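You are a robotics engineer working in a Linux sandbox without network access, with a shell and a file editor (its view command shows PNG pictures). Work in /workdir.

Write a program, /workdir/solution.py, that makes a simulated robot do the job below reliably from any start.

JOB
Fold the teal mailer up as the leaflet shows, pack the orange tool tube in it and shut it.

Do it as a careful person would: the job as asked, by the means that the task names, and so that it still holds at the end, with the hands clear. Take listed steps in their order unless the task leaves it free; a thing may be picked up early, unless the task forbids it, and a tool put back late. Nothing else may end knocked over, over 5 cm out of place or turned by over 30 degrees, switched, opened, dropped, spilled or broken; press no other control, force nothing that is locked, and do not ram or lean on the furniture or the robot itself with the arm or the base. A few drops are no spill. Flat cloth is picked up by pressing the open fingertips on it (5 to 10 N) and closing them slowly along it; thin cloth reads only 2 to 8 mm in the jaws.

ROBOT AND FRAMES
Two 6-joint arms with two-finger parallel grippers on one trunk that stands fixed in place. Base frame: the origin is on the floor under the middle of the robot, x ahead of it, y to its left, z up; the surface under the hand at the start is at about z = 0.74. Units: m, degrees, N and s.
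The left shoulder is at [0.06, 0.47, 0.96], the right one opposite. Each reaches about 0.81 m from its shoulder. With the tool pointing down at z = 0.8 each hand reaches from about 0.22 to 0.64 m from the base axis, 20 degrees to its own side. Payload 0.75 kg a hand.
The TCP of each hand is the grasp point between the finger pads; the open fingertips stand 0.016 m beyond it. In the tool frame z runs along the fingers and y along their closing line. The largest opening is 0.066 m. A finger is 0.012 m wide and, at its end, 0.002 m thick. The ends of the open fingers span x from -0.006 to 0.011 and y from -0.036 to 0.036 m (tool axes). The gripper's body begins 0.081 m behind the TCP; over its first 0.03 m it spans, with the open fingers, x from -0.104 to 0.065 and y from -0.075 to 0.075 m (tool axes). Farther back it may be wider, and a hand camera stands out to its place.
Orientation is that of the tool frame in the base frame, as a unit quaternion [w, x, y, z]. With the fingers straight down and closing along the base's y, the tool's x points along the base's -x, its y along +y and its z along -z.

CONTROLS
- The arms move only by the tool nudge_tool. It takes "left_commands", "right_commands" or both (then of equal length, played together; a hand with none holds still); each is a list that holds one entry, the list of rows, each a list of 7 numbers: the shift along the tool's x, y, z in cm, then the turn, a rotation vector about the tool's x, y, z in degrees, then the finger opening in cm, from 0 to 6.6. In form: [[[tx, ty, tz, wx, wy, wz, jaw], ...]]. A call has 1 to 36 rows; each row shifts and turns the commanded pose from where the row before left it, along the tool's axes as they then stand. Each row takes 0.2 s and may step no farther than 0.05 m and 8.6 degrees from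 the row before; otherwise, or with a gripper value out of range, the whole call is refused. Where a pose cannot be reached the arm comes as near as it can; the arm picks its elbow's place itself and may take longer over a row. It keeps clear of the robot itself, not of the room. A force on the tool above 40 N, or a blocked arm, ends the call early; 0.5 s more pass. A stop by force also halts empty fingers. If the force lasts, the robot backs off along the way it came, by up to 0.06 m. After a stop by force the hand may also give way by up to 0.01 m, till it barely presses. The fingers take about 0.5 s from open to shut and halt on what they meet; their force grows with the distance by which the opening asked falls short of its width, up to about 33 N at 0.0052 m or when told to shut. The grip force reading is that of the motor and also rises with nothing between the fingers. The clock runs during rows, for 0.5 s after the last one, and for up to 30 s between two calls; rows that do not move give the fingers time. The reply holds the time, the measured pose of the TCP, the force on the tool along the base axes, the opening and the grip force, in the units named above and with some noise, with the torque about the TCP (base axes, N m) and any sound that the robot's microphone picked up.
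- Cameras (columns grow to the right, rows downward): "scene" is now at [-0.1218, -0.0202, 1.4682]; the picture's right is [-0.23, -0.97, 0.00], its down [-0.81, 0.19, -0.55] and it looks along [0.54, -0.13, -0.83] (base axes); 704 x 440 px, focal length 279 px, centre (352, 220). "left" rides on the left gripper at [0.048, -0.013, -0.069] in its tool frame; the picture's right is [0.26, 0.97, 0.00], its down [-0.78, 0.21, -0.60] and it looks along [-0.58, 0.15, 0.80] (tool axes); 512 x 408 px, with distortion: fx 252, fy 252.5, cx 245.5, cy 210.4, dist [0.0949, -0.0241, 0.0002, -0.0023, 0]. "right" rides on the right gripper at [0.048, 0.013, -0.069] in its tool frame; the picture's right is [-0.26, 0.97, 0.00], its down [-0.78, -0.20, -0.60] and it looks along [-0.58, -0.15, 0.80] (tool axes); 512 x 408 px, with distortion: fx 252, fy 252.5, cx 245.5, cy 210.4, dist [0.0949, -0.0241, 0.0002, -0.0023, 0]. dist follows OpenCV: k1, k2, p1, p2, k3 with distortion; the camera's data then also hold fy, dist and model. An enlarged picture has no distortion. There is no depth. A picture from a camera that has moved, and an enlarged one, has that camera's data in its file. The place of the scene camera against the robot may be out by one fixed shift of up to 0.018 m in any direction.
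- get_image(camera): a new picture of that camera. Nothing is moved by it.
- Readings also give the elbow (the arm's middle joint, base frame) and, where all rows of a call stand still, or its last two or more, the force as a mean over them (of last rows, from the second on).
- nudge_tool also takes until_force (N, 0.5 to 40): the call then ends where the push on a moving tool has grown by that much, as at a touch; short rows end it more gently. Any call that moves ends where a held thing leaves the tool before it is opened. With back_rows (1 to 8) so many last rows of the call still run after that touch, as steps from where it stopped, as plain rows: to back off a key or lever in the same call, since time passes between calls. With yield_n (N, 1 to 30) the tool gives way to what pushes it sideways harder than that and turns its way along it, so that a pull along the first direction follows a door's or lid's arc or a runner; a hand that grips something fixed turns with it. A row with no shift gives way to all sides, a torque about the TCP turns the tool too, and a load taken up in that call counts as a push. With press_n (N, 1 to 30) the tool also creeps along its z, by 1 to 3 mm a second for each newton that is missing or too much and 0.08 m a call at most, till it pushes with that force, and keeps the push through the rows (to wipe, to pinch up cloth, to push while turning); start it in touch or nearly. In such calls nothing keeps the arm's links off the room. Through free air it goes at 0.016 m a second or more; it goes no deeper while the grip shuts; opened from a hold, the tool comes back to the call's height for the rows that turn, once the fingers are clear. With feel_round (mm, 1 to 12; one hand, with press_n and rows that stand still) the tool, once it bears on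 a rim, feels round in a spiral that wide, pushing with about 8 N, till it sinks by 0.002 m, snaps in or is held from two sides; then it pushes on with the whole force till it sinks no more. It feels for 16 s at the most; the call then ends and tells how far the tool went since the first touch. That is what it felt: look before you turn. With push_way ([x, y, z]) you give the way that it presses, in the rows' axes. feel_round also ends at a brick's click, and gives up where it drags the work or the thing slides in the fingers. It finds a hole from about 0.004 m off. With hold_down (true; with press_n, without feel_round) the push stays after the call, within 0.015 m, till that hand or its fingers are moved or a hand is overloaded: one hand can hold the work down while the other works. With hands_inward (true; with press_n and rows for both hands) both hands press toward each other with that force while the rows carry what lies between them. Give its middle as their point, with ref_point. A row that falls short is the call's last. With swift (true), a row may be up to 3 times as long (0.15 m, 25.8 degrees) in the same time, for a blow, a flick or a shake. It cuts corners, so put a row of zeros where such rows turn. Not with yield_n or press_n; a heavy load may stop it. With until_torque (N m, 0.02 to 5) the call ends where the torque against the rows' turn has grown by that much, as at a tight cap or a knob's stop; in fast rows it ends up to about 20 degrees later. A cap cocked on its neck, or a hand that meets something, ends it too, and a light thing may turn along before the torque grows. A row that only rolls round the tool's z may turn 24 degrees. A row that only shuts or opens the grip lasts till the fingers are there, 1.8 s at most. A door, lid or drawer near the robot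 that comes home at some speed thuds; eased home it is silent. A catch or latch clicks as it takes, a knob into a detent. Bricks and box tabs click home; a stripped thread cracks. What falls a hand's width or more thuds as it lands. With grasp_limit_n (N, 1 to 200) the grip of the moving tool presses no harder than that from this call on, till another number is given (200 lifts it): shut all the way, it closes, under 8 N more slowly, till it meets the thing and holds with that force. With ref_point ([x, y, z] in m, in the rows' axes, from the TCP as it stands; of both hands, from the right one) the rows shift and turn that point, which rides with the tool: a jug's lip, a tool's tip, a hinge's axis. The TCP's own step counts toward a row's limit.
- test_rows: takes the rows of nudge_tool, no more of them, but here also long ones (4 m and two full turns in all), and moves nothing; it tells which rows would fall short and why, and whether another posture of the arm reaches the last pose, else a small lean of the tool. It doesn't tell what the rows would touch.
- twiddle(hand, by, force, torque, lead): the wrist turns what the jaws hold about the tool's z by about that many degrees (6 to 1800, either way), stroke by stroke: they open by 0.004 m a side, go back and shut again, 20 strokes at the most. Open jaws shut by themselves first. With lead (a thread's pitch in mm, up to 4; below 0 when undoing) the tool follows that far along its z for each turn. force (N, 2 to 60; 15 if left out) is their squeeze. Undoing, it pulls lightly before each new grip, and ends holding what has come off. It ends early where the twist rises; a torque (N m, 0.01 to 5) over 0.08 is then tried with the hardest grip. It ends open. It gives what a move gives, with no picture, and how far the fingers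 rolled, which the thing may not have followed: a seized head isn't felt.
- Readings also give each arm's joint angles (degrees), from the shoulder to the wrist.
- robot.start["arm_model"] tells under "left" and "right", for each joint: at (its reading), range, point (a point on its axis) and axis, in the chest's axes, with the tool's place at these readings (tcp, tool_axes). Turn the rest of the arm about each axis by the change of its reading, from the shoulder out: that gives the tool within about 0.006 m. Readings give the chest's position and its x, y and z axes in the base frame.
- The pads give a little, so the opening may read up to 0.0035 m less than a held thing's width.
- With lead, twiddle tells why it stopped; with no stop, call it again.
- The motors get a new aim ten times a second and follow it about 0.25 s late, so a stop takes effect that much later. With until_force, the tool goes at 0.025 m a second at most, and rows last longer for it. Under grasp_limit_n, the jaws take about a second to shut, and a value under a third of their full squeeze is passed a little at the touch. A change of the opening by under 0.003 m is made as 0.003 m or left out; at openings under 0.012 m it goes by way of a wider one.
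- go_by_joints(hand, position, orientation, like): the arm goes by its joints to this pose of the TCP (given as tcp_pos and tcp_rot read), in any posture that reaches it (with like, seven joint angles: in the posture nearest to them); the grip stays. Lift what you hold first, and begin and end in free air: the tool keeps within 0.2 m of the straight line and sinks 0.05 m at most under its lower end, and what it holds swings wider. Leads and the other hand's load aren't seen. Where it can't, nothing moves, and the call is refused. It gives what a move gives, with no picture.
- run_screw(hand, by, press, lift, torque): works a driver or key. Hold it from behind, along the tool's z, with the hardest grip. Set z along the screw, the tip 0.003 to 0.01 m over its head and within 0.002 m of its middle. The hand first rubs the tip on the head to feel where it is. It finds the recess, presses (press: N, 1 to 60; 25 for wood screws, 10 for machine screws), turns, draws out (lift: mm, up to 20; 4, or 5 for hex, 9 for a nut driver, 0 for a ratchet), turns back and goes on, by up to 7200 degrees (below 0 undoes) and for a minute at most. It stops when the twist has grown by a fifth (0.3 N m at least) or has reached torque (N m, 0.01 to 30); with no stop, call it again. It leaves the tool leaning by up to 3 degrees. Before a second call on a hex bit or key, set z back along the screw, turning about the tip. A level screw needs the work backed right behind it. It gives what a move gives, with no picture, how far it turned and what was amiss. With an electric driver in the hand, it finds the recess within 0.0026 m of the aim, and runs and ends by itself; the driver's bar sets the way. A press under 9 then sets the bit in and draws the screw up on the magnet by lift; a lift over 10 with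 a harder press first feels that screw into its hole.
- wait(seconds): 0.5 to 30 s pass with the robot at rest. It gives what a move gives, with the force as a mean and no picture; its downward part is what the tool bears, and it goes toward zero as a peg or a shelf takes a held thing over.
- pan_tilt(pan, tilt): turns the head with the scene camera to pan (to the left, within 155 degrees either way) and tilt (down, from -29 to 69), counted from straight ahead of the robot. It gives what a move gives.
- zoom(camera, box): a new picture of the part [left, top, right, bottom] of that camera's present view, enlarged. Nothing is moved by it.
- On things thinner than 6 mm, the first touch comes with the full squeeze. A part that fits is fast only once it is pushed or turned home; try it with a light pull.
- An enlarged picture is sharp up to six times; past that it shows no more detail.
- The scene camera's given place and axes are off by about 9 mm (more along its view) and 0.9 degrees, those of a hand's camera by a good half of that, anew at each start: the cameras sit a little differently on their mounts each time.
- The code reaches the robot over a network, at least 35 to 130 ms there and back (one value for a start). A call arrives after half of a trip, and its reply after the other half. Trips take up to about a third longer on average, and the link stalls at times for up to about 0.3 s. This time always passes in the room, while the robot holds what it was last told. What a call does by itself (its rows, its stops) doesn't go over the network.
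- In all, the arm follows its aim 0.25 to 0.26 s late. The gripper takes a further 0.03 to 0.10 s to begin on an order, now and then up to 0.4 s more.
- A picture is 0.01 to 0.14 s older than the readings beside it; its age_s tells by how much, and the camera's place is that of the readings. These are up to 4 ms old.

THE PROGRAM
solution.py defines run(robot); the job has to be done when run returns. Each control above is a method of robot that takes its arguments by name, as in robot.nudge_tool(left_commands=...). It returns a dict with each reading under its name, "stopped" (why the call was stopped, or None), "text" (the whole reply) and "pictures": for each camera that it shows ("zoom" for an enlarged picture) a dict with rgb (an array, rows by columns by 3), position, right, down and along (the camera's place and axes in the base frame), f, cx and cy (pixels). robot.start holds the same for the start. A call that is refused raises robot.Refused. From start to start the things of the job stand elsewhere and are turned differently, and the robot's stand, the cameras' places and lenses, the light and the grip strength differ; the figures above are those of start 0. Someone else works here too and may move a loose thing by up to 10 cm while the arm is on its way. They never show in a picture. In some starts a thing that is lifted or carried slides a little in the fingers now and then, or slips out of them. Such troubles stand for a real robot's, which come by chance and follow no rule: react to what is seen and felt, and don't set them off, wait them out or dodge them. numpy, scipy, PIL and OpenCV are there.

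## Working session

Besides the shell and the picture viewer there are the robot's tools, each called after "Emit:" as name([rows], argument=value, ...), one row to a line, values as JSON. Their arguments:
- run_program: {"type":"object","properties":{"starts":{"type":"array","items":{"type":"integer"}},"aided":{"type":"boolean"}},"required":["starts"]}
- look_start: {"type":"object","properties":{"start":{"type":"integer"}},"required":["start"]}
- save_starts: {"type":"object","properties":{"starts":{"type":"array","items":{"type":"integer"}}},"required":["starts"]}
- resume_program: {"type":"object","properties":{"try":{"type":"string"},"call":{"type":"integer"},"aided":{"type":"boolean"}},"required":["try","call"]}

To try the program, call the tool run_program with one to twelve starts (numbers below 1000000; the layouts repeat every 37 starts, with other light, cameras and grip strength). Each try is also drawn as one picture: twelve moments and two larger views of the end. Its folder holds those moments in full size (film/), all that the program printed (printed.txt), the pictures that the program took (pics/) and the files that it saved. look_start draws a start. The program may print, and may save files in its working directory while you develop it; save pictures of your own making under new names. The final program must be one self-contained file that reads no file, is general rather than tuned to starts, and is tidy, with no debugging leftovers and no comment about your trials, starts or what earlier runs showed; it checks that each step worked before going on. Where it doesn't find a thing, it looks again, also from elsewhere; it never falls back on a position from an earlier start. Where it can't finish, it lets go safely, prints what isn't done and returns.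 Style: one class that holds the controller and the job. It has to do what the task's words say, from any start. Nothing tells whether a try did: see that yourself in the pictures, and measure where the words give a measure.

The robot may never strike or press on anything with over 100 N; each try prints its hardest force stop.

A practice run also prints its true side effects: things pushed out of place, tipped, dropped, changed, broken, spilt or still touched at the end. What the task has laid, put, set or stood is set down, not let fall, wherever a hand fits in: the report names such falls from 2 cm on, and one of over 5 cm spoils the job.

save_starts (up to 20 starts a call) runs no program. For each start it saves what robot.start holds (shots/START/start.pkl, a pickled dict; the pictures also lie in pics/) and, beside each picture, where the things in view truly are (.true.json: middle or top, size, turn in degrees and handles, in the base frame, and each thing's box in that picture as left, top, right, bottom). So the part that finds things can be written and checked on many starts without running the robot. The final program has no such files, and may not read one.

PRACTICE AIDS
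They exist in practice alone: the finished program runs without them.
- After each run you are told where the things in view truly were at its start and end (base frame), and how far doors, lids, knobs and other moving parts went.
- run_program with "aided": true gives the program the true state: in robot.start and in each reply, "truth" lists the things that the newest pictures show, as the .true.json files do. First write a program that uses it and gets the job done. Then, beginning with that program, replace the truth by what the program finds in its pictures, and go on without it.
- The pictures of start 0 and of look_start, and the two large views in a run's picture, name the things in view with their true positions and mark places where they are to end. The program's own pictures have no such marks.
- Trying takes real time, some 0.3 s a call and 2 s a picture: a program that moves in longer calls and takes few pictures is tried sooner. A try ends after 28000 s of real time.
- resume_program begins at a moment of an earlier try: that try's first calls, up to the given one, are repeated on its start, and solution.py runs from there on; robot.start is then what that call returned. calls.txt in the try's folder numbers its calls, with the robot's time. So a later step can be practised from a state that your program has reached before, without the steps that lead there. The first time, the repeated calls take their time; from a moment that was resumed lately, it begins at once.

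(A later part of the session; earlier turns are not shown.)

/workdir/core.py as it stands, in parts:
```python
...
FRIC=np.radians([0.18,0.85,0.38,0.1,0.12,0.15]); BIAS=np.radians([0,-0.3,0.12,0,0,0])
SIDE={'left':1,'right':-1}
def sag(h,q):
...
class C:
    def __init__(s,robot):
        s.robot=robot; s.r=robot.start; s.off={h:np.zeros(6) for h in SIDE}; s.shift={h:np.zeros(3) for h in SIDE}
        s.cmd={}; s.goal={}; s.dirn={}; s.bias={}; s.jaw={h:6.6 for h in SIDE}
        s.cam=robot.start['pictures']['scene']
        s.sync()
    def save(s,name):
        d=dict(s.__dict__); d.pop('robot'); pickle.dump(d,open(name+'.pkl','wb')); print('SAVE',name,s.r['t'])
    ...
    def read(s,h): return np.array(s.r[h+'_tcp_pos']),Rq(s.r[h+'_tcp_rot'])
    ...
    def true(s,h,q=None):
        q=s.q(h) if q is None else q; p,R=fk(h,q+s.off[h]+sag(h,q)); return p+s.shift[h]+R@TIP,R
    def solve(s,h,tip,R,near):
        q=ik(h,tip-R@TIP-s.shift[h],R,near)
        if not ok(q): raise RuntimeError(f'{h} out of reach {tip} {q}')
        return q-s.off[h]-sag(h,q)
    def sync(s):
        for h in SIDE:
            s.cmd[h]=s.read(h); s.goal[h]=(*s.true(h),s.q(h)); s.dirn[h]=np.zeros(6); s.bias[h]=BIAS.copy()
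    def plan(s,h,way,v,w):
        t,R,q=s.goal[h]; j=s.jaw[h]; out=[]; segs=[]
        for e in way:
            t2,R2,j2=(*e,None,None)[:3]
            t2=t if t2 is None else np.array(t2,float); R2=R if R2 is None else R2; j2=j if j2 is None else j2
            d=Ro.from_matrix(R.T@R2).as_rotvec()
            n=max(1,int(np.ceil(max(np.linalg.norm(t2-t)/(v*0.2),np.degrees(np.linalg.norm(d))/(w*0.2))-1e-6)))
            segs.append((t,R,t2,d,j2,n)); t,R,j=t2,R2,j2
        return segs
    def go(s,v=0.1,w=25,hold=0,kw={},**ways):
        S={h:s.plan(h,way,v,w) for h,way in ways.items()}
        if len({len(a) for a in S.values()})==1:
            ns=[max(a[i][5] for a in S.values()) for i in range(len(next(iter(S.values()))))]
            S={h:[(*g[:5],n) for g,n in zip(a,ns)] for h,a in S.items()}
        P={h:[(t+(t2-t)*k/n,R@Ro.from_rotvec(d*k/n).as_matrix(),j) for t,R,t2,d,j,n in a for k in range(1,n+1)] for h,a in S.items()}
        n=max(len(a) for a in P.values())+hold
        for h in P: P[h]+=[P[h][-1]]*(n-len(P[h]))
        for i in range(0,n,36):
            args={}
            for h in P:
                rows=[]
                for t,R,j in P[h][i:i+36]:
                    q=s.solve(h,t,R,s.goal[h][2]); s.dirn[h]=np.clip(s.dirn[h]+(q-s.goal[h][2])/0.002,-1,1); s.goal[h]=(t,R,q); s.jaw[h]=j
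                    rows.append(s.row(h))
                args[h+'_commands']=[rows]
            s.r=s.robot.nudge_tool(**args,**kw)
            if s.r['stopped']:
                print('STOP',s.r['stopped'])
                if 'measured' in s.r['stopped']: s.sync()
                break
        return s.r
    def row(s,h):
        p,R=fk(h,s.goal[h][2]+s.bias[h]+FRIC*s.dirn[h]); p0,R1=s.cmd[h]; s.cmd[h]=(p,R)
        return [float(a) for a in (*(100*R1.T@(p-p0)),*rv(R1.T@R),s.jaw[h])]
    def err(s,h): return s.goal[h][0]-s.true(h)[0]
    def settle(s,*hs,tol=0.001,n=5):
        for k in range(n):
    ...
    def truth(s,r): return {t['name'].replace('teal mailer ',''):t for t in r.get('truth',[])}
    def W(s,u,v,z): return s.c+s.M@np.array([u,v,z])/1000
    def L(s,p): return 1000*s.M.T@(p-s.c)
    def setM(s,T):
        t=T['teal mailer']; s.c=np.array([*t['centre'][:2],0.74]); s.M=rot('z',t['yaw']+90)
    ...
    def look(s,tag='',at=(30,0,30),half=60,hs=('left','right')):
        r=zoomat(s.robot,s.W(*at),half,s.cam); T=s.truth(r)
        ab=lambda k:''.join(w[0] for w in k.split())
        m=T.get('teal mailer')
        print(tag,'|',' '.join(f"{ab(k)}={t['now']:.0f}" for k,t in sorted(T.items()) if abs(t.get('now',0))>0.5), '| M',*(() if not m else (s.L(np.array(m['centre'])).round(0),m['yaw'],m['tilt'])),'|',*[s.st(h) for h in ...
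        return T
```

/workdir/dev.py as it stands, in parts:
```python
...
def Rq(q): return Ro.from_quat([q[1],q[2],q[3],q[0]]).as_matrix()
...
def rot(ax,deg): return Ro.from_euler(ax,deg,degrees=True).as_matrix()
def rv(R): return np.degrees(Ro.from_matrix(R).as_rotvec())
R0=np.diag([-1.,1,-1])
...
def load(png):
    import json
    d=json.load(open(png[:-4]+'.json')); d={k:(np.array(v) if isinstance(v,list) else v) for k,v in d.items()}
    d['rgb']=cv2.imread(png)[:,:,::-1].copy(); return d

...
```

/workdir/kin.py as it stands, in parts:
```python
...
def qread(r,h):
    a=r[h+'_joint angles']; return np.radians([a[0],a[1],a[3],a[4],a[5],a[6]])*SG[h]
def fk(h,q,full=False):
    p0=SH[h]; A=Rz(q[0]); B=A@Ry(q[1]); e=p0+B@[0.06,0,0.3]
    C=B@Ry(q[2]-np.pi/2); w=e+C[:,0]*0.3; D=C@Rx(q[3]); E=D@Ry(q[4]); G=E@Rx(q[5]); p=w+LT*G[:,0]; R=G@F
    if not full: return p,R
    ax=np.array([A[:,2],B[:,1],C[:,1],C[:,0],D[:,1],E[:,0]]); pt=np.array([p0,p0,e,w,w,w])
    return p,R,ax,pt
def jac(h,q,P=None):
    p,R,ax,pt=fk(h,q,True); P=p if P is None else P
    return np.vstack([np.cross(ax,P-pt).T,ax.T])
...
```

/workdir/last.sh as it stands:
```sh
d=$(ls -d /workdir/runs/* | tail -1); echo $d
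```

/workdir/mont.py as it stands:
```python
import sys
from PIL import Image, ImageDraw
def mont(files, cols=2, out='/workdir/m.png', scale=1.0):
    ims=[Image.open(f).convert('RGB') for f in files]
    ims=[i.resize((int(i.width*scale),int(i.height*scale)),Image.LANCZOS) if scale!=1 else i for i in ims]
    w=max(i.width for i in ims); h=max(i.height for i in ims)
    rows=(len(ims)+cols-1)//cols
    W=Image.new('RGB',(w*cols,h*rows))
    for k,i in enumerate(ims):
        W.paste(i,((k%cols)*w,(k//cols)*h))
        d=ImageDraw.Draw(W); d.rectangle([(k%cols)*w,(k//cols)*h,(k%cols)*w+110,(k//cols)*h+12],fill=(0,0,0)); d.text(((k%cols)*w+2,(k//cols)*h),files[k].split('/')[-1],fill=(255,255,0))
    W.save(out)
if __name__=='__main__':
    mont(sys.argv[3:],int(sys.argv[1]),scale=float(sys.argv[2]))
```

Emit:
run_program(starts=[18], aided=true)

```text
start 18: the program ran to its end; ended at 65 s after 42 calls; force stops 22, the hardest at 63 N; side effects: none; picture: runs/013_start18/film.png
truly, at the start (base frame, m): teal mailer middle [0.322, -0.048, 0.741], turned -89.0 degrees; orange tool tube middle [0.538, 0.152, 0.753], turned -7.0 degrees; teal mailer inside top [0.326, -0.048, 0.743], turned -89.0 degrees; teal mailer right back ear middle [0.406, -0.161, 0.741], turned to 0.0 degrees (shut 90.0, open 0.0); teal mailer right wall top middle [0.325, -0.198, 0.741], turned to 0.0 degrees (shut 90.0, open 0.0); teal mailer right outer wall middle [0.325, -0.168, 0.741], turned to -0.0 degrees (shut 90.0, open 0.0); teal mailer right inner wall middle [0.326, -0.228, 0.741], turned to 0.0 degrees (shut 90.0, open 0.0); teal mailer left wall top middle [0.319, 0.101, 0.741], turned to 0.0 degrees (shut 90.0, open 0.0); teal mailer left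 inner wall middle [0.319, 0.131, 0.741], turned to 0.0 degrees (shut 90.0, open 0.0); teal mailer left outer wall middle [0.32, 0.072, 0.741], turned to -0.0 degrees (shut 90.0, open 0.0); teal mailer right lid wing middle [0.49, -0.146, 0.741], turned to 0.0 degrees (shut 90.0, open 0.0); teal mailer right front ear middle [0.243, -0.165, 0.741], turned to -0.0 degrees (shut 90.0, open 0.0); teal mailer left back ear middle [0.402, 0.068, 0.741], turned to 0.0 degrees (shut 90.0, open 0.0); teal mailer back wall middle [0.406, -0.047, 0.741], turned to -0.0 degrees (shut 90.0, open 0.0); teal mailer left front ear middle [0.238, 0.065, 0.741], turned to -0.0 degrees (shut 90.0, open 0.0); teal mailer lid middle [0.487, -0.045, 0.741], turned to -0.0 degrees (shut 90.0, open 0.0)
truly, at the end (base frame, m): teal mailer middle [0.322, -0.048, 0.741], turned -89.0 degrees; orange tool tube middle [0.538, 0.152, 0.753], turned -7.0 degrees; teal mailer inside top [0.326, -0.048, 0.743], turned -89.0 degrees; teal mailer left inner wall middle [0.319, 0.131, 0.741], turned to 0.0 degrees (shut 90.0, open 0.0); teal mailer right back ear middle [0.406, -0.161, 0.741], turned to 0.0 degrees (shut 90.0, open 0.0); teal mailer left wall top middle [0.319, 0.101, 0.741], turned to 0.0 degrees (shut 90.0, open 0.0); teal mailer right lid wing middle [0.49, -0.146, 0.741], turned to 0.0 degrees (shut 90.0, open 0.0); teal mailer right inner wall middle [0.326, -0.228, 0.741], turned to 0.0 degrees (shut 90.0, open 0.0); teal mailer right wall top middle [0.325, -0.198, 0.741], turned to 0.0 degrees (shut 90.0, open 0.0); teal mailer left outer wall middle [0.32, 0.072, 0.741], turned to -0.0 degrees (shut 90.0, open 0.0); teal mailer right outer wall middle [0.325, -0.168,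 0.741], turned to -0.0 degrees (shut 90.0, open 0.0); teal mailer left front ear middle [0.238, 0.065, 0.741], turned to -0.0 degrees (shut 90.0, open 0.0); teal mailer left back ear middle [0.402, 0.068, 0.741], turned to 0.0 degrees (shut 90.0, open 0.0); teal mailer back wall middle [0.406, -0.047, 0.741], turned to -0.0 degrees (shut 90.0, open 0.0); teal mailer lid middle [0.487, -0.045, 0.741], turned to -0.0 degrees (shut 90.0, open 0.0); red hose plug middle [0.385, -0.419, 0.747], turned 0.0 degrees
truly, parts that move: teal mailer right back ear turns from 90 (shut) to 0 (open) degrees: 0 at the start, 0 to 0 on the way, 0 at the end; teal mailer right wall top turns from 90 (shut) to 0 (open) degrees: 0 at the start, 0 to 0 on the way, 0 at the end; teal mailer right outer wall turns from 90 (shut) to 0 (open) degrees: -0 at the start, -0 to -0 on the way, -0 at the end; teal mailer right inner wall turns from 90 (shut) to 0 (open) degrees: 0 at the start, 0 to 0 on the way, 0 at the end; teal mailer left wall top turns from 90 (shut) to 0 (open) degrees: 0 at the start, 0 to 0 on the way, 0 at the end; teal mailer left inner wall turns from 90 (shut) to 0 (open) degrees: 0 at the start, 0 to 0 on the way, 0 at the end; teal mailer left outer wall turns from 90 (shut) to 0 (open) degrees: -0 at the start, -0 to -0 on the way, -0 at the end; teal mailer right lid wing turns from 90 (shut) to 0 (open) degrees: 0 at the start, 0 to 0 on the way, 0 at the end
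1.5 -170.3    0.4] F[-4.4 -9.5 25. ]
STOP stopped in row 7 (left hand): the force on the tool passed its limit at 41 N (the readings are from after the stop); the commanded pose is now the measured one
[-8, 0, -14] l:[  3.1 235.8   2. ] F[-5.4 18.8 33.3] r:[ 111.5 -170.6    0.4] F[ -1.3 -11.3  25.6]
STOP stopped in row 4 (left hand): the force on the tool passed its limit at 63 N (the readings are from after the stop); the commanded pose is now the measured one
[0, 0, -14] l:[  3.2 235.5   2.1] F[-2.   4.9  9.9] r:[ 111.5 -170.6    0.5] F[-2.3 -2.3  8.3]
STOP stopped in row 6 (left hand): the force on the tool passed its limit at 41 N (the readings are from after the stop); the commanded pose is now the measured one
[0, 4, -14] l:[  3.5 236.1   1.9] F[-10.3  15.3  33.8] r:[ 112.9 -169.1    0.4] F[-15.2 -19.2  28.4]
STOP stopped in row 5 (right hand): the force on the tool passed its limit at 43 N (the readings are from after the stop); the commanded pose is now the measured one
[0, 7, -14] l:[  3.4 236.3   2.3] F[-9.9 10.9 31.5] r:[ 113.9 -167.9    0.8] F[-17.6 -20.9  29.4]
STOP stopped in row 3 (left hand): the force on the tool passed its limit at 48 N (the readings are from after the stop); the commanded pose is now the measured one
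[0, 0, -14] l:[  3.7 235.8   2.4] F[0.4 1.8 6.1] r:[ 114.  -168.2    0.6] F[-3.2 -0.7  6.2]
STOP stopped in row 3 (left hand): the force on the tool passed its limit at 41 N (the readings are from after the stop); the commanded pose is now the measured one
[0, -4, -14] l:[  5.8 233.9   2.3] F[-0.8  3.   5.5] r:[ 113.9 -168.2    0.7] F[-1.8  1.   2.1]
STOP stopped in row 5 (left hand): the force on the tool passed its limit at 49 N (the readings are from after the stop); the commanded pose is now the measured one
[0, -7, -14] l:[  6.3 233.3   2.3] F[-0.1  2.7  5.6] r:[ 113.9 -168.5    0.6] F[-3.2 -0.6  7.3]
STOP stopped in row 5 (left hand): the force on the tool passed its limit at 46 N (the readings are from after the stop); the commanded pose is now the measured one
[0, 0, -14] l:[  6.5 233.5   2.3] F[-8.3 20.5 35.5] r:[ 114.  -168.5    0.5] F[-4.7 -6.6 19.7]
[0, 0, -10] l:[  6.6 233.8   2. ] F[-5.9 16.1 28.6] r:[ 114.  -168.9    0.5] F[-1.9 -4.9 17.8]
[0, 0, -6] l:[  6.3 233.7   2.8] F[2.7 4.  8.3] r:[ 113.4 -168.8    0.8] F[4.8 2.2 1.9]
[0, 0, -2] l:[  4.2 234.    2.8] F[ 4.8 -0.8  0.2] r:[ 111.  -170.5    0.9] F[ 4.1  1.5 -1. ]
[0, 0, 8] l:[ -1.3 235.5   5.9] F[ 2.1 -1.  -4.1] r:[ 107.9 -171.4    6.7] F[ 3.1  1.2 -3. ]
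```

```bash
cd /workdir && cut -c1-130 runs/013_start18/printed.txt | grep -v STOP | head -28; cat > t8.py <<'E'
from dev import *; from kin import *
log=pickle.load(open('runs/013_start18/log.pkl','rb'))
for h in('left','right'):
    E=[];T=[]
    for d,r,cmd,dn in log:
        if r['stopped']: continue
        q=qread(r,h); q=ik(h,np.array(r[h+'_tcp_pos']),Rq(r[h+'_tcp_rot']),q); J=jac(h,q)
        E.append(ik(h,*cmd[h],q)-q); T.append(J.T@np.r_[r.get(h+'_mean force',r[h+'_contact_force']),r[h+'_wrist_torque']])
    E=np.array(E);T=np.array(T)
    for e,t in list(zip(E,T))[:7]: print(np.degrees(e).round(2),t.round(2))
    for j in range(6):
        A=np.c_[E[:,j],np.ones(len(E))]; x=np.linalg.lstsq(A,T[:,j],rcond=None)[0]; print('  ',j,x.round(2),(T[:,j]-A@x).std().round(3),T[:,j].std().round(3),np.degrees(E[:,j].std()).round(2))
E
python t8.py
```

```text
[0, 0, -2] l:[  1.2 235.5   0.4] F[ 0.5 -0.7  1.8] r:[ 109.2 -171.3   -0.2] F[-3.7 -2.1  6.4]
[0, 0, -6] l:[  1.3 235.6   0.1] F[-2.4  3.  13.1] r:[ 109.4 -171.3   -0.3] F[-6.8 -4.3 13.1]
[0, 0, -10] l:[  1.5 235.5  -0. ] F[-6.9  8.6 22. ] r:[ 109.7 -171.4   -0.4] F[-10.1  -6.9  18.7]
[0, 0, -14] l:[  1.8 235.3  -0.5] F[-11.4  13.5  29.2] r:[ 109.7 -171.5   -0.7] F[-13.2  -9.2  25.3]
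[4, 0, -14] l:[  1.8 234.7   0. ] F[-16.7  17.7  32.5] r:[ 109.1 -171.3   -0.5] F[-17.  -10.4  27.1]
[8, 0, -14] l:[  1.8 234.6   0.1] F[-17.8  14.5  31.2] r:[ 110.8 -171.4   -0.5] F[-26.6 -12.8  29.2]
[0, 0, -14] l:[  2.7 233.3  -0.1] F[-5.4  8.8 38.4] r:[ 110.9 -171.1   -0.5] F[-11.4 -10.6  21. ]
[-4, 0, -14] l:[  3.4 232.7  -0.4] F[-1.2  7.5 36.7] r:[ 111.4 -171.5   -0.6] F[-6.2 -6.8 28.5]
[-8, 0, -14] l:[  2.8 233.    0. ] F[ 4.5  4.2 17.1] r:[ 110.8 -171.7   -0.5] F[ 3.6 -2.  12.4]
[0, 0, -14] l:[  3.4 232.9  -0.4] F[-10.   10.5  28.1] r:[ 111.5 -171.3   -0.7] F[-15.6 -10.3  24. ]
[0, 4, -14] l:[  3.5 233.4   0. ] F[-3.5  1.1 20.2] r:[ 111.6 -170.9   -0.4] F[-18.6 -15.1  27.2]
[0, 7, -14] l:[  3.  233.4   0.3] F[-2.  -1.9 16.2] r:[ 111.1 -170.8   -0.3] F[-19.7 -17.1  28.9]
[0, 0, -14] l:[  3.  232.9   0.4] F[-5.2  7.4 38.2] r:[ 111.1 -170.8   -0.3] F[-7.3 -5.8 26.3]
[0, -4, -14] l:[  4.6 231.1   0.5] F[-5.1 13.1 37.8] r:[ 110.9 -170.8   -0.6] F[-5.9 -1.5 24.5]
[0, -7, -14] l:[  5.1 229.5   0.3] F[-4.7 10.3 38.5] r:[ 111.6 -170.2   -0.7] F[-3.5  1.5 22. ]
[0, 0, -14] l:[  5.2 228.7   1. ] F[-4.3  7.8 36.8] r:[ 112.1 -169.8   -0.4] F[-7.  -5.7 25.1]
[0, 0, -10] l:[  6.2 230.6   0.2] F[ 0.3 -0.5 24.9] r:[ 113.1 -169.7   -0.3] F[-2.1 -3.1 20.2]
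[0, 0, -6] l:[  5.7 231.    0.6] F[ 3.9 -7.   5.2] r:[ 112.7 -169.7   -0.2] F[3.1 0.  3.1]
[0, 0, -2] l:[  4.3 233.5   0.8] F[ 4.3 -5.7  0.8] r:[ 110.  -169.4   -0.5] F[ 3.2  1.6 -1.9]
[0, 0, 8] l:[ -0.2 239.1   4.9] F[ 2.7 -2.6 -3.2] r:[ 107.4 -170.8    3.9] F[ 2.4  1.5 -2.4]
[0, 0, -2] l:[  0.9 239.    1.5] F[-8.9 10.6 15.1] r:[ 111.  -170.6    0.6] F[-5.5 -3.3  5. ]
[0, 0, -6] l:[  1.7 238.5   1.3] F[-14.   19.2  27.5] r:[ 111.5 -170.6    0.3] F[-10.5  -7.7  13.2]
[0, 0, -10] l:[  1.5 238.6   1.3] F[-2.9  5.1 10.3] r:[ 111.2 -170.5    0.4] F[-3.4 -3.2  8.9]
[0, 0, -14] l:[  1.9 237.8   1.4] F[-2.   6.3 10.6] r:[ 111.2 -170.5    0.4] F[-3.9 -3.   8.6]
[4, 0, -14] l:[  3.1 236.5   1.4] F[-2.6  7.4 11.7] r:[ 111.4 -170.4    0.4] F[-4.1 -3.   8.3]
[8, 0, -14] l:[  3.4 236.    1.4] F[-3.2  6.7 11.6] r:[ 111.6 -170.3    0.3] F[-2.  -2.3  9.5]
[0, 0, -14] l:[  3.3 236.    1.5] F[-0.5  3.7  7.3] r:[ 111.5 -170.2    0.5] F[-1.8 -2.   6.1]
[-4, 0, -14] l:[  3.4 235.9   1.7] F[-8.  22.5 33.2] r:[ 111.5 -170.3    0.4] F[-4.4 -9.5 25. ]
[-0.02  1.02  0.22 -0.04  0.03 -0.2 ] [-0.12 -0.75 -0.59  0.05 -0.06  0.06]
[-0.09  1.63  0.04  0.09 -0.38 -0.38] [ 0.   -4.01 -0.52  0.    0.99  0.06]
[-0.1   2.19 -0.04  0.09 -0.97 -0.39] [ 0.18 -5.93  1.02  0.01  2.48  0.04]
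[-0.12  2.69 -0.12  0.1  -1.52 -0.52] [ 0.15 -7.38  2.56  0.03  3.78  0.06]
[-0.61  2.54  0.61 -0.54 -0.69 -0.06] [  1.54 -12.47  -3.7    0.38   1.53   0.03]
[-1.02  0.74  0.96 -0.54 -0.78 -0.47] [ 2.31 -6.34 -2.94  0.77  0.16  0.08]
[-0.01  2.79 -0.7   0.04 -0.3  -0.1 ] [-0.19 -7.69  1.27 -0.08  3.    0.02]
   0 [-151.93   -0.22] 0.501 0.931 0.3
   1 [-117.67   -2.68] 2.057 3.5 1.38
   2 [-280.27    0.44] 1.152 2.691 0.5
   3 [-27.34  -0.05] 0.196 0.42 0.78
   4 [-132.15   -0.04] 0.851 1.436 0.5
   5 [-0.38  0.01] 0.04 0.04 0.5
[-0.02  0.71  0.59 -0.29 -0.88 -0.16] [ 0.02 -1.98  0.36  0.13  0.97  0.08]
[-0.01  1.18  0.55 -0.28 -1.39 -0.04] [-0.06 -4.13  0.53  0.04  1.92  0.06]
[-0.06  1.68  0.42 -0.08 -1.82 -0.22] [-0.26 -5.81  0.99  0.02  2.81  0.05]
[-0.05  2.17  0.23 -0.08 -2.26 -0.21] [-0.37 -7.81  1.3  -0.06  3.84  0.02]
[ 0.53  2.2   0.56  0.51 -0.99  0.18] [ -1.09 -10.71  -2.23  -0.4    2.49  -0.06]
[ 0.73  0.61  0.42  0.69 -0.1   0.02] [-1.57 -5.8  -3.26 -0.6  -0.09 -0.06]
[-0.17  2.53 -0.89  0.65 -0.6  -0.78] [-0.18 -7.07  2.25 -0.11  4.04 -0.04]
   0 [-101.8    -0.27] 0.232 0.489 0.24
   1 [-133.93   -2.2 ] 1.546 3.385 1.29
   2 [-199.52    0.4 ] 1.343 1.968 0.41
   3 [-44.88   0.09] 0.242 0.36 0.34
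   4 [-118.37    0.02] 0.986 1.802 0.73
   5 [-1.45 -0.01] 0.038 0.039 0.29
```

```bash
cd /workdir
python - <<'E'
s=open('core.py').read()
a=s.index("    def plan("); b=s.index("    def err(")
s=s[:a]+'''    def plan(s,h,way,v,w):
        t,R,q=s.goal[h]; j=s.jaw[h]; f=s.force[h]; segs=[]
        for e in way:
            t2,R2,j2,f2=(*e,None,None,None)[:4]
            t2=t if t2 is None else np.array(t2,float); R2=R if R2 is None else R2; j2=j if j2 is None else j2; f2=np.zeros(3) if f2 is None else np.array(f2,float)
            d=Ro.from_matrix(R.T@R2).as_rotvec()
            n=max(1,int(np.ceil(max(np.linalg.norm(t2-t)/(v*0.2),np.degrees(np.linalg.norm(d))/(w*0.2),np.linalg.norm(f2-f)/6)-1e-6)))
            segs.append((t,R,t2,d,j2,f,f2,n)); t,R,j,f=t2,R2,j2,f2
        return segs
    def go(s,v=0.1,w=25,hold=0,kw={},**ways):
        S={h:s.plan(h,way,v,w) for h,way in ways.items()}
        if len({len(a) for a in S.values()})==1:
            ns=[max(a[i][-1] for a in S.values()) for i in range(len(next(iter(S.values()))))]
            S={h:[(*g[:-1],n) for g,n in zip(a,ns)] for h,a in S.items()}
        P={h:[(t+(t2-t)*k/n,R@Ro.from_rotvec(d*k/n).as_matrix(),j,f+(f2-f)*k/n) for t,R,t2,d,j,f,f2,n in a for k in range(1,n+1)] for h,a in S.items()}
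        n=max(len(a) for a in P.values())+hold
        for h in P: P[h]+=[P[h][-1]]*(n-len(P[h]))
        for i in range(0,n,36):
            args={}
            for h in P:
                rows=[]
                for t,R,j,f in P[h][i:i+36]:
                    q=s.solve(h,t,R,s.goal[h][2]); s.dirn[h]=np.clip(s.dirn[h]+(q-s.goal[h][2])/0.002,-1,1); s.goal[h]=(t,R,q); s.jaw[h]=j; s.force[h]=f
                    rows.append(s.row(h))
                args[h+'_commands']=[rows]
            s.r=s.robot.nudge_tool(**args,**kw)
            if s.r['stopped']:
                print('STOP',s.r['stopped'][:80])
                if 'measured' in s.r['stopped']: s.sync()
                break
        return s.r
    def row(s,h):
        t,_,q=s.goal[h]
        p,R=fk(h,q+s.bias[h]+FRIC*s.dirn[h]+jac(h,q,t)[:3].T@s.force[h]/KP); p0,R1=s.cmd[h]; s.cmd[h]=(p,R)
        return [float(a) for a in (*(100*R1.T@(p-p0)),*rv(R1.T@R),s.jaw[h])]
'''+s[b:]
s=s.replace("SIDE={'left'","KP=np.array([130,220,250,35,125,10.])\nSIDE={'left'").replace("s.cmd={}; s.goal={};","s.cmd={}; s.force={}; s.goal={};").replace("s.dirn[h]=np.zeros(6); s.bias","s.force[h]=np.zeros(3); s.dirn[h]=np.zeros(6); s.bias")
s+='''    def P(s,p,R,jaw=0,f=(0,0,0),fin=0):
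        R=s.M@R; return (s.W(*p)-R[:,1]*fin*(jaw/200+0.0015),R,jaw,s.M@np.array(f,float))
    def pt(s,h,fin=0):
        t,R=s.true(h); return s.L(t+R[:,1]*fin*(s.r[h+'_grip_width']/2+0.0015))
    def pr(s,tag,h,fin=0): print(tag,s.pt(h,fin).round(1),(s.M.T@s.r[h+'_contact_force']).round(1))
def cs(a): return np.cos(np.radians(a)),np.sin(np.radians(a))
'''
open('core.py','w').write(s)
E
cat > solution.py <<'E'
import sys; sys.path.insert(0,'/workdir')
from core import *
def run(robot):
    c=C(robot); c.setM(c.truth(robot.start)); P=c.P
    c.off['left']=np.radians([-0.1,0,-0.1,1.1,0,0.77]); c.off['right']=np.radians([0,-0.8,1.7,1.5,-3,5.67]); c.sync()
    RL=rot('x',-35)@R0
    F=lambda v,z,th,f=(0,0,0): P((79,v,z),rot('x',th)@R0,6.6,f,-1)
    T=25
    c.go(left=[P((80,50,150),RL)],right=[F(-170,100,T)])
    c.go(left=[P((80,50,12),RL)],right=[F(-152,12,T)],hold=1); c.pr('above','right',-1)
    c.go(v=0.03,hold=2,left=[P((80,50,2),RL),P((80,50,2),RL,0,(0,0,-15))],right=[F(-149,2,T),F(-148,-1,T,(0,0,-3))]); c.pr('table','right',-1); c.pr('hold','left')
    at=dict(at=(80,-90,20),half=30)
    def A(a,r,th,f=0):
        co,si=cs(a); return F(-90.5-r*co-1.5*si,1.5+r*si-1.5*co,th,(0,f*co,-f*si))
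    c.go(v=0.02,hold=1,right=[F(-142.5,-1,T,(0,4,-1))]); c.pr('a','right',-1)
    c.go(v=0.02,hold=1,right=[F(-142.5,-1,T,(0,9,0))]); c.pr('b','right',-1)
    c.go(v=0.02,hold=1,right=[A(5,52,T,8),A(10,52,T,7)]); c.pr('c','right',-1)
    c.go(v=0.02,hold=1,right=[A(20,52,T,6),A(35,52,T,4),A(45,52,T,3)]); c.pr('45','right',-1); c.look('45',**at)
    c.go(v=0.03,hold=1,right=[A(40,62,T),A(10,62,T)]); c.look('rel',**at)
    c.go(v=0.03,hold=1,right=[A(5,55,45),A(8,44,45),A(25,42,45)])
    a0=25
    for a in(70,90,120,150,170):
        th=lambda a: np.interp(a,[45,90],[45,15])
        c.go(v=0.06,hold=1,right=[A(b,42,th(b)) for b in np.arange(a0+10,a+1,10)]); T=c.look(f'{a}',**at)
        if T['right back ear']['now']<5: return
        a0=max(15,a-105)
        c.go(v=0.06,hold=1,right=[A(b,42,th(b)) for b in np.arange(a-15,a0-1,-10)]); c.look('rel',**at)
    robot.wait(seconds=20); c.look('20s',**at)
    c.save('a')
E
```

```text
(no output)
```

Emit:
run_program(starts=[18], aided=true)

```text
start 18: the program ran to its end; ended at 72 s after 33 calls; force stops 0; side effects: mailer back is still touched; picture: runs/014_start18/film.png
truly, at the start (base frame, m): teal mailer middle [0.322, -0.048, 0.741], turned -89.0 degrees; orange tool tube middle [0.538, 0.152, 0.753], turned -7.0 degrees; teal mailer inside top [0.326, -0.048, 0.743], turned -89.0 degrees; teal mailer right back ear middle [0.406, -0.161, 0.741], turned to 0.0 degrees (shut 90.0, open 0.0); teal mailer right wall top middle [0.325, -0.198, 0.741], turned to 0.0 degrees (shut 90.0, open 0.0); teal mailer right outer wall middle [0.325, -0.168, 0.741], turned to -0.0 degrees (shut 90.0, open 0.0); teal mailer right inner wall middle [0.326, -0.228, 0.741], turned to 0.0 degrees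 (shut 90.0, open 0.0); teal mailer left wall top middle [0.319, 0.101, 0.741], turned to 0.0 degrees (shut 90.0, open 0.0); teal mailer left inner wall middle [0.319, 0.131, 0.741], turned to 0.0 degrees (shut 90.0, open 0.0); teal mailer left outer wall middle [0.32, 0.072, 0.741], turned to -0.0 degrees (shut 90.0, open 0.0); teal mailer right lid wing middle [0.49, -0.146, 0.741], turned to 0.0 degrees (shut 90.0, open 0.0); teal mailer right front ear middle [0.243, -0.165, 0.741], turned to -0.0 degrees (shut 90.0, open 0.0); teal mailer left back ear middle [0.402, 0.068, 0.741], turned to 0.0 degrees (shut 90.0, open 0.0); teal mailer back wall middle [0.406, -0.047, 0.741], turned to -0.0 degrees (shut 90.0, open 0.0); teal mailer left front ear middle [0.238, 0.065, 0.741], turned to -0.0 degrees (shut 90.0, open 0.0); teal mailer lid middle [0.487, -0.045, 0.741], turned to -0.0 degrees (shut 90.0, open 0.0)
truly, at the end (base frame, m): teal mailer middle [0.324, -0.049, 0.742], turned -89.0 degrees; orange tool tube middle [0.538, 0.152, 0.753], turned -7.0 degrees; teal mailer inside top [0.328, -0.049, 0.743], turned -89.0 degrees; teal mailer right back ear middle [0.408, -0.139, 0.766], turned to 85.0 degrees (shut 90.0, open 0.0); teal mailer left back ear middle [0.403, 0.068, 0.742], turned to 0.2 degrees (shut 90.0, open 0.0); teal mailer back wall middle [0.407, -0.047, 0.741], turned to 0.0 degrees (shut 90.0, open 0.0); teal mailer left lid wing middle [0.487, 0.056, 0.742], turned to 0.2 degrees (shut 90.0, open 0.0); teal mailer lid middle [0.488, -0.045, 0.741], turned to 0.1 degrees (shut 90.0, open 0.0); teal mailer left outer wall middle [0.321, 0.071, 0.742], turned to 0.1 degrees (shut 90.0, open 0.0); teal mailer right outer wall middle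 [0.327, -0.169, 0.742], turned to 0.1 degrees (shut 90.0, open 0.0); teal mailer right lid wing middle [0.492, -0.146, 0.742], turned to 0.1 degrees (shut 90.0, open 0.0); teal mailer right wall top middle [0.327, -0.199, 0.742], turned to -0.0 degrees (shut 90.0, open 0.0); teal mailer left wall top middle [0.32, 0.101, 0.742], turned to -0.0 degrees (shut 90.0, open 0.0); teal mailer right inner wall middle [0.328, -0.228, 0.742], turned to -0.0 degrees (shut 90.0, open 0.0); teal mailer left inner wall middle [0.319, 0.13, 0.742], turned to -0.0 degrees (shut 90.0, open 0.0); teal mailer tuck flap middle [0.566, -0.043, 0.742], turned to -0.0 degrees (shut 90.0, open 0.0)
truly, parts that move: teal mailer right back ear turns from 90 (shut) to 0 (open) degrees: 0 at the start, 0 to 164.5 on the way, 85 at the end; teal mailer right wall top turns from 90 (shut) to 0 (open) degrees: 0 at the start, 0 to 0 on the way, -0 at the end; teal mailer right outer wall turns from 90 (shut) to 0 (open) degrees: -0 at the start, -0 to 0.1 on the way, 0.1 at the end; teal mailer right inner wall turns from 90 (shut) to 0 (open) degrees: 0 at the start, 0 to 0 on the way, -0 at the end; teal mailer left wall top turns from 90 (shut) to 0 (open) degrees: 0 at the start, 0 to 0 on the way, -0 at the end; teal mailer left inner wall turns from 90 (shut) to 0 (open) degrees: 0 at the start, 0 to 0 on the way, -0 at the end; teal mailer left outer wall turns from 90 (shut) to 0 (open) degrees: -0 at the start, -0 to 0.1 on the way, 0.1 at the end; teal mailer right lid wing turns from 90 (shut) to 0 (open) degrees: 0 at the start, 0 to 0.1 on the way, 0.1 at the end
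above [  77.9 -151.4   14. ] [-3.8 -1.5  1.5]
table [  77.5 -147.6   -0.3] [-7.1 -4.8  9.2]
hold [81.7 50.7  3.7] [-1.2  0.4 20.6]
a [  78.2 -144.7   -0.1] [ -7.8 -13.1   5.6]
b [  80.  -144.3   -0.4] [ -1.1 -17.5   2.4]
c [  79.6 -143.9    5.2] [  1.7 -12.   -2.2]
45 [  79.1 -129.9   35.3] [ 0.9 -2.6 -1.6]
45 | rbe=43 | M [ 2. -1.  2.] -89.0 0 | l:[82.2 51.4  3.6] F[-2.   3.9 22.5] r:[ 79.3 -98.7  49.9] F[ 0.9 -2.6 -1.6]
rel | rbe=17 | M [ 2. -1.  2.] -89.0 0 | l:[82.2 51.4  3.6] F[-1.9  2.9 22.4] r:[  78.3 -120.    25.6] F[0.  0.8 1.2]
70 | rbe=63 | M [ 2. -1.  2.] -89.0 0 | l:[82.2 51.3  3.6] F[-3.   3.4 22.5] r:[ 77.4 -82.7  52.4] F[-0.3 -0.5 -2.3]
rel | rbe=30 | M [ 2. -1.  2.] -89.0 0 | l:[82.2 51.3  3.6] F[-2.6  3.8 21.9] r:[  77.9 -105.9   36.5] F[ 0.6 -0.   0.8]
90 | rbe=85 | M [ 2. -1.  2.] -89.0 0 | l:[82.3 51.3  3.6] F[-2.4  3.2 21. ] r:[ 78.9 -64.2  52.2] F[-4.1 -4.2  1.4]
rel | rbe=42 | M [ 2. -1.  2.] -89.0 0 | l:[82.3 51.3  3.6] F[-1.2  3.1 22.4] r:[  77.5 -107.3   35.5] F[1.  0.4 1.3]
120 | rbe=113 | M [ 2. -1.  2.] -89.0 0 | l:[82.4 51.3  3.6] F[-1.5  3.6 21.4] r:[ 79.5 -43.   48.8] F[-4.5 -4.1  1.4]
rel | rbe=57 | M [ 2. -1.  2.] -89.0 0 | l:[82.4 51.2  3.6] F[-2.1  2.5 21.9] r:[  77.8 -106.3   34.4] F[1.5 1.4 1. ]
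150 | rbe=143 | M [ 2. -1.  2.] -89.0 0 | l:[82.4 51.2  3.6] F[-2.2  2.8 20.5] r:[ 80.7 -25.9  34.9] F[-3.2 -4.4  1.7]
rel | rbe=73 | M [ 2. -1.  2.] -89.0 0 | l:[82.4 51.2  3.6] F[-2.1  2.6 21.9] r:[ 76.9 -97.   54.4] F[1.5 1.1 2.3]
170 | rbe=164 | M [ 2. -1.  2.] -89.0 0 | l:[82.4 51.2  3.6] F[-1.4  3.1 21.8] r:[ 78.4 -18.   22. ] F[-3.4 -3.5  2.5]
rel | rbe=85 | M [ 2. -1.  2.] -89.0 0 | l:[82.4 51.2  3.6] F[-2.5  3.2 21.9] r:[ 76.7 -81.2  53.6] F[ 3.9  2.4 -2.9]
20s | rbe=85 | M [ 2. -1.  2.] -89.0 0 | l:[82.4 51.2  3.6] F[-2.5  3.2 21.9] r:[ 76.7 -81.2  53.6] F[ 3.9  2.4 -2.9]
SAVE a 51.7
```

```bash
cd /workdir
ls pics runs/002_start4/pics | head -60
```

```text
pics:

runs/002_start4/pics:
000_left.json
000_left.png
000_right.json
000_right.png
000_scene.json
000_scene.png
001_zoom.json
001_zoom.png
002_zoom.json
002_zoom.png
003_zoom.json
003_zoom.png
004_zoom.json
004_zoom.png
005_zoom.json
005_zoom.png
006_zoom.json
006_zoom.png
007_zoom.json
007_zoom.png
008_scene.json
008_scene.png
```

```bash
cd /workdir && python mont.py 4 0.3 runs/002_start4/pics/*zoom.png
```

```text
(no output)
```

View /workdir/m.png

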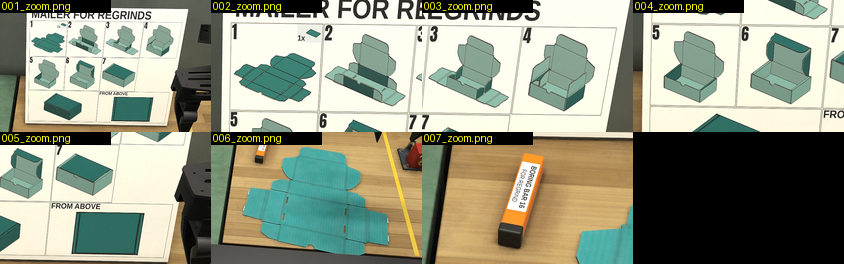

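```bash
cd /workdir && tail -4 runs/014_start18/calls.txt | cut -c1-150; cat > solution.py <<'E'
import sys; sys.path.insert(0,'/workdir')
from core import *
def run(robot):
    c=C.load(robot,'/workdir/runs/014_start18/a.pkl'); P=c.P
    F=lambda v,z,th,f=(0,0,0),j=6.6: P((79,v,z),rot('x',th)@R0,j,f,-1)
    at=dict(at=(80,-90,20),half=30)
    def A(a,r,th,f=0,j=6.6):
        co,si=cs(a); return F(-90.5-r*co-1.5*si,1.5+r*si-1.5*co,th,(0,f*si,f*co),j)
    for k,(f,t) in enumerate(((0,20),(0,0),(10,1),(10,20))):
        a=170 if k<2 else 177
        c.go(v=0.08,hold=1,right=[A(b,42,15) for b in np.arange(80,170,15)]+[A(a,42,15),A(a,42,15,f)])
        if t: c.r=robot.wait(seconds=t)
        c.look(f'{a} {f} {t}',**at)
        c.go(v=0.08,hold=1,right=[A(b,42,15) for b in np.arange(160,60,-15)]); c.look('rel',**at)
    c.go(right=[F(-110,75,15),F(-70,75,0,j=0),F(-70,42,0,j=0)])
    B=lambda a: P((79,-90.5-42*cs(a)[0]+3*cs(a)[1],1.5+42*cs(a)[1]+3*cs(a)[0]),rot('x',np.interp(a,[40,90],[10,-15]))@R0)
    for a in(50,20,2):
        c.go(v=0.08,hold=1,right=[B(b) for b in np.linspace(100,a,7)]); c.look(f'back {a}',**at)
        c.go(v=0.08,hold=1,right=[B(b) for b in np.linspace(a,110,7)]); c.look('rel',**at)
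    c.go(right=[F(-70,75,0,j=0),F(-150,75,15),F(-150,15,45),A(20,42,45)])
    for a in(90,150):
        th=lambda a: np.interp(a,[45,90],[45,15])
        c.go(v=0.06,hold=1,right=[A(b,42,th(b)) for b in np.arange(30,a+1,10)]); T=c.look(f'{a}',**at)
        c.go(v=0.06,hold=1,right=[A(b,42,th(b)) for b in np.arange(a-15,19,-10)]); c.look('rel',**at)
E
```

```text
30 51.7 s nudge_tool
31 51.8 s zoom
32 72.4 s wait
33 72.4 s zoom
```

Emit:
resume_program(try="014_start18", call=33, aided=true)

```text
start 18: the program ran to its end; ended at 172 s after 41 calls; force stops 0; side effects: mailer back is still touched; picture: runs/015_start18/film.png
truly, at the start (base frame, m): teal mailer middle [0.322, -0.048, 0.741], turned -89.0 degrees; orange tool tube middle [0.538, 0.152, 0.753], turned -7.0 degrees; teal mailer inside top [0.326, -0.048, 0.743], turned -89.0 degrees; teal mailer right back ear middle [0.406, -0.161, 0.741], turned to 0.0 degrees (shut 90.0, open 0.0); teal mailer right wall top middle [0.325, -0.198, 0.741], turned to 0.0 degrees (shut 90.0, open 0.0); teal mailer right outer wall middle [0.325, -0.168, 0.741], turned to -0.0 degrees (shut 90.0, open 0.0); teal mailer right inner wall middle [0.326, -0.228, 0.741], turned to 0.0 degrees (shut 90.0, open 0.0); teal mailer left wall top middle [0.319, 0.101, 0.741], turned to 0.0 degrees (shut 90.0, open 0.0); teal mailer left inner wall middle [0.319, 0.131, 0.741], turned to 0.0 degrees (shut 90.0, open 0.0); teal mailer left outer wall middle [0.32, 0.072, 0.741], turned to -0.0 degrees (shut 90.0, open 0.0); teal mailer right lid wing middle [0.49, -0.146, 0.741], turned to 0.0 degrees (shut 90.0, open 0.0); teal mailer right front ear middle [0.243, -0.165, 0.741], turned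 to -0.0 degrees (shut 90.0, open 0.0); teal mailer left back ear middle [0.402, 0.068, 0.741], turned to 0.0 degrees (shut 90.0, open 0.0); teal mailer back wall middle [0.406, -0.047, 0.741], turned to -0.0 degrees (shut 90.0, open 0.0); teal mailer left front ear middle [0.238, 0.065, 0.741], turned to -0.0 degrees (shut 90.0, open 0.0); teal mailer lid middle [0.487, -0.045, 0.741], turned to -0.0 degrees (shut 90.0, open 0.0)
truly, at the end (base frame, m): teal mailer middle [0.324, -0.049, 0.742], turned -89.0 degrees; orange tool tube middle [0.538, 0.152, 0.753], turned -7.0 degrees; teal mailer inside top [0.328, -0.049, 0.743], turned -89.0 degrees; teal mailer right back ear middle [0.408, -0.148, 0.764], turned to 64.4 degrees (shut 90.0, open 0.0); teal mailer left back ear middle [0.403, 0.068, 0.742], turned to 0.2 degrees (shut 90.0, open 0.0); teal mailer back wall middle [0.407, -0.047, 0.741], turned to 0.0 degrees (shut 90.0, open 0.0); teal mailer left lid wing middle [0.487, 0.056, 0.742], turned to 0.2 degrees (shut 90.0, open 0.0); teal mailer right outer wall middle [0.327, -0.169, 0.742], turned to 0.0 degrees (shut 90.0, open 0.0); teal mailer lid middle [0.489, -0.045, 0.742], turned to 0.1 degrees (shut 90.0, open 0.0); teal mailer right wall top middle [0.328, -0.199, 0.742], turned to -0.0 degrees (shut 90.0, open 0.0); teal mailer left outer wall middle [0.321, 0.071, 0.742], turned to 0.1 degrees (shut 90.0, open 0.0); teal mailer right lid wing middle [0.492, -0.146, 0.742], turned to 0.2 degrees (shut 90.0, open 0.0); teal mailer right inner wall middle [0.329, -0.228, 0.742], turned to -0.0 degrees (shut 90.0, open 0.0); teal mailer left wall top middle [0.32, 0.101, 0.742], turned to -0.0 degrees (shut 90.0, open 0.0); teal mailer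 left inner wall middle [0.32, 0.13, 0.742], turned to -0.0 degrees (shut 90.0, open 0.0); teal mailer right front ear middle [0.245, -0.166, 0.742], turned to -0.0 degrees (shut 90.0, open 0.0)
truly, parts that move: teal mailer right back ear turns from 90 (shut) to 0 (open) degrees: 0 at the start, 0 to 172 on the way, 64.4 at the end; teal mailer right wall top turns from 90 (shut) to 0 (open) degrees: 0 at the start, 0 to 0 on the way, -0 at the end; teal mailer right outer wall turns from 90 (shut) to 0 (open) degrees: -0 at the start, -0 to 0.1 on the way, 0 at the end; teal mailer right inner wall turns from 90 (shut) to 0 (open) degrees: 0 at the start, 0 to 0 on the way, -0 at the end; teal mailer left wall top turns from 90 (shut) to 0 (open) degrees: 0 at the start, 0 to 0 on the way, -0 at the end; teal mailer left inner wall turns from 90 (shut) to 0 (open) degrees: 0 at the start, 0 to 0 on the way, -0 at the end; teal mailer left outer wall turns from 90 (shut) to 0 (open) degrees: -0 at the start, -0 to 0.1 on the way, 0.1 at the end; teal mailer right lid wing turns from 90 (shut) to 0 (open) degrees: 0 at the start, 0 to 0.2 on the way, 0.2 at the end
170 0 20 | rbe=172 | M [ 2. -1.  2.] -89.0 0 | l:[82.4 50.8  3.7] F[-2.4  3.4 21.2] r:[ 80.3 -14.9  17.1] F[-1.8 -2.3  1.5]
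rel | rbe=104 | M [ 2. -1.  2.] -89.0 0 | l:[82.4 50.8  3.7] F[-2.1  4.  21.6] r:[ 76.8 -74.1  46.2] F[ 3.9  4.1 -1.7]
170 0 0 | rbe=169 | M [ 2. -1.  2.] -89.0 0 | l:[82.4 50.8  3.7] F[-2.3  3.3 21. ] r:[ 78.3 -17.3  18.7] F[-3.1 -4.   1.6]
rel | rbe=104 | M [ 2. -1.  2.] -89.0 0 | l:[82.4 50.8  3.8] F[-2.7  3.1 21.8] r:[ 75.5 -74.   44.2] F[ 3.5  3.  -2. ]
177 10 1 | rbe=172 | M [ 2. -1.  2.] -89.0 0 | l:[82.6 50.9  3.6] F[-0.7  1.8 19.3] r:[ 79.5 -16.6  16.6] F[-4.3 -7.6 21.4]
rel | rbe=104 | M [ 2. -1.  2.] -89.0 0 | l:[82.5 50.8  3.7] F[-2.4  4.1 22.8] r:[ 75.1 -75.   45.2] F[ 3.8  3.7 -1.5]
177 10 20 | rbe=172 | M [ 2. -1.  2.] -89.0 0 | l:[82.8 51.   3.6] F[-1.6  2.8 20.8] r:[ 78.7 -17.1  16.6] F[-4.8 -7.4 21.7]
rel | rbe=104 | M [ 2. -1.  2.] -89.0 0 | l:[82.6 50.9  3.7] F[-2.3  4.  22.8] r:[ 76.8 -73.8  46.9] F[ 4.2  4.5 -2. ]
back 50 | rbe=49 | M [ 2. -1.  2.] -89.0 0 | l:[82.6 50.9  3.8] F[-1.6  3.5 20.6] r:[  75.8 -115.4   34. ] F[ 4.4  4.2 -2.2]
rel | rbe=81 | M [ 2. -1.  2.] -89.0 0 | l:[82.6 50.9  3.8] F[-1.5  3.6 21.5] r:[ 78.4 -72.2  39.8] F[-3.8 -4.6  1.3]
back 20 | rbe=20 | M [ 2. -1.  2.] -89.0 0 | l:[82.6 50.9  3.8] F[-1.3  3.7 20.5] r:[  75.1 -129.2   17.8] F[0.8 1.  1.3]
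rel | rbe=52 | M [ 2. -1.  2.] -89.0 0 | l:[82.6 50.9  3.8] F[-2.1  1.4 20.7] r:[ 78.1 -71.9  40.1] F[-3.7 -4.1  0.4]
back 2 | rbe=3 | M [ 2. -1.  2.] -89.0 0 | l:[82.6 50.9  3.8] F[-1.9  3.1 21.2] r:[  76.2 -131.9    5.6] F[-0.9 -0.2  0.6]
rel | rbe=34 | M [ 2. -1.  2.] -89.0 0 | l:[82.6 50.9  3.8] F[-1.7  1.9 21.7] r:[ 77.6 -73.3  38.8] F[-4.  -4.1  0.2]
90 | rbe=93 | M [ 2. -1.  2.] -89.0 0 | l:[82.6 50.8  3.8] F[-2.   2.5 21. ] r:[ 77.6 -58.   53.2] F[-3.3 -3.5  0.8]
rel | rbe=54 | M [ 2. -1.  2.] -89.0 0 | l:[82.6 50.8  3.8] F[-1.4  2.3 21.1] r:[  76.9 -102.6   44.7] F[0.6 0.9 1.5]
150 | rbe=148 | M [ 2. -1.  2.] -89.0 0 | l:[82.6 50.8  3.8] F[-1.   1.7 21.4] r:[ 79.  -23.   33.5] F[-4.1 -4.3  1.5]
rel | rbe=64 | M [ 2. -1.  2.] -89.0 0 | l:[82.7 50.8  3.8] F[-1.7  2.8 20. ] r:[  76.6 -103.1   43.7] F[0.5 1.2 1.9]
```

```bash
cd /workdir && d=$(sh last.sh); python mont.py 2 0.55 $(ls $d/pics/*zoom.png | tail -4); tail -14 $d/calls.txt
```

```text
61 148.4 s zoom
62 151.2 s nudge_tool
63 151.3 s zoom
64 154.1 s nudge_tool
65 154.2 s zoom
66 157.6 s nudge_tool
67 160.6 s nudge_tool
68 160.6 s zoom
69 163.4 s nudge_tool
70 163.5 s zoom
71 167.7 s nudge_tool
72 167.8 s zoom
73 171.8 s nudge_tool
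74 171.9 s zoom
```

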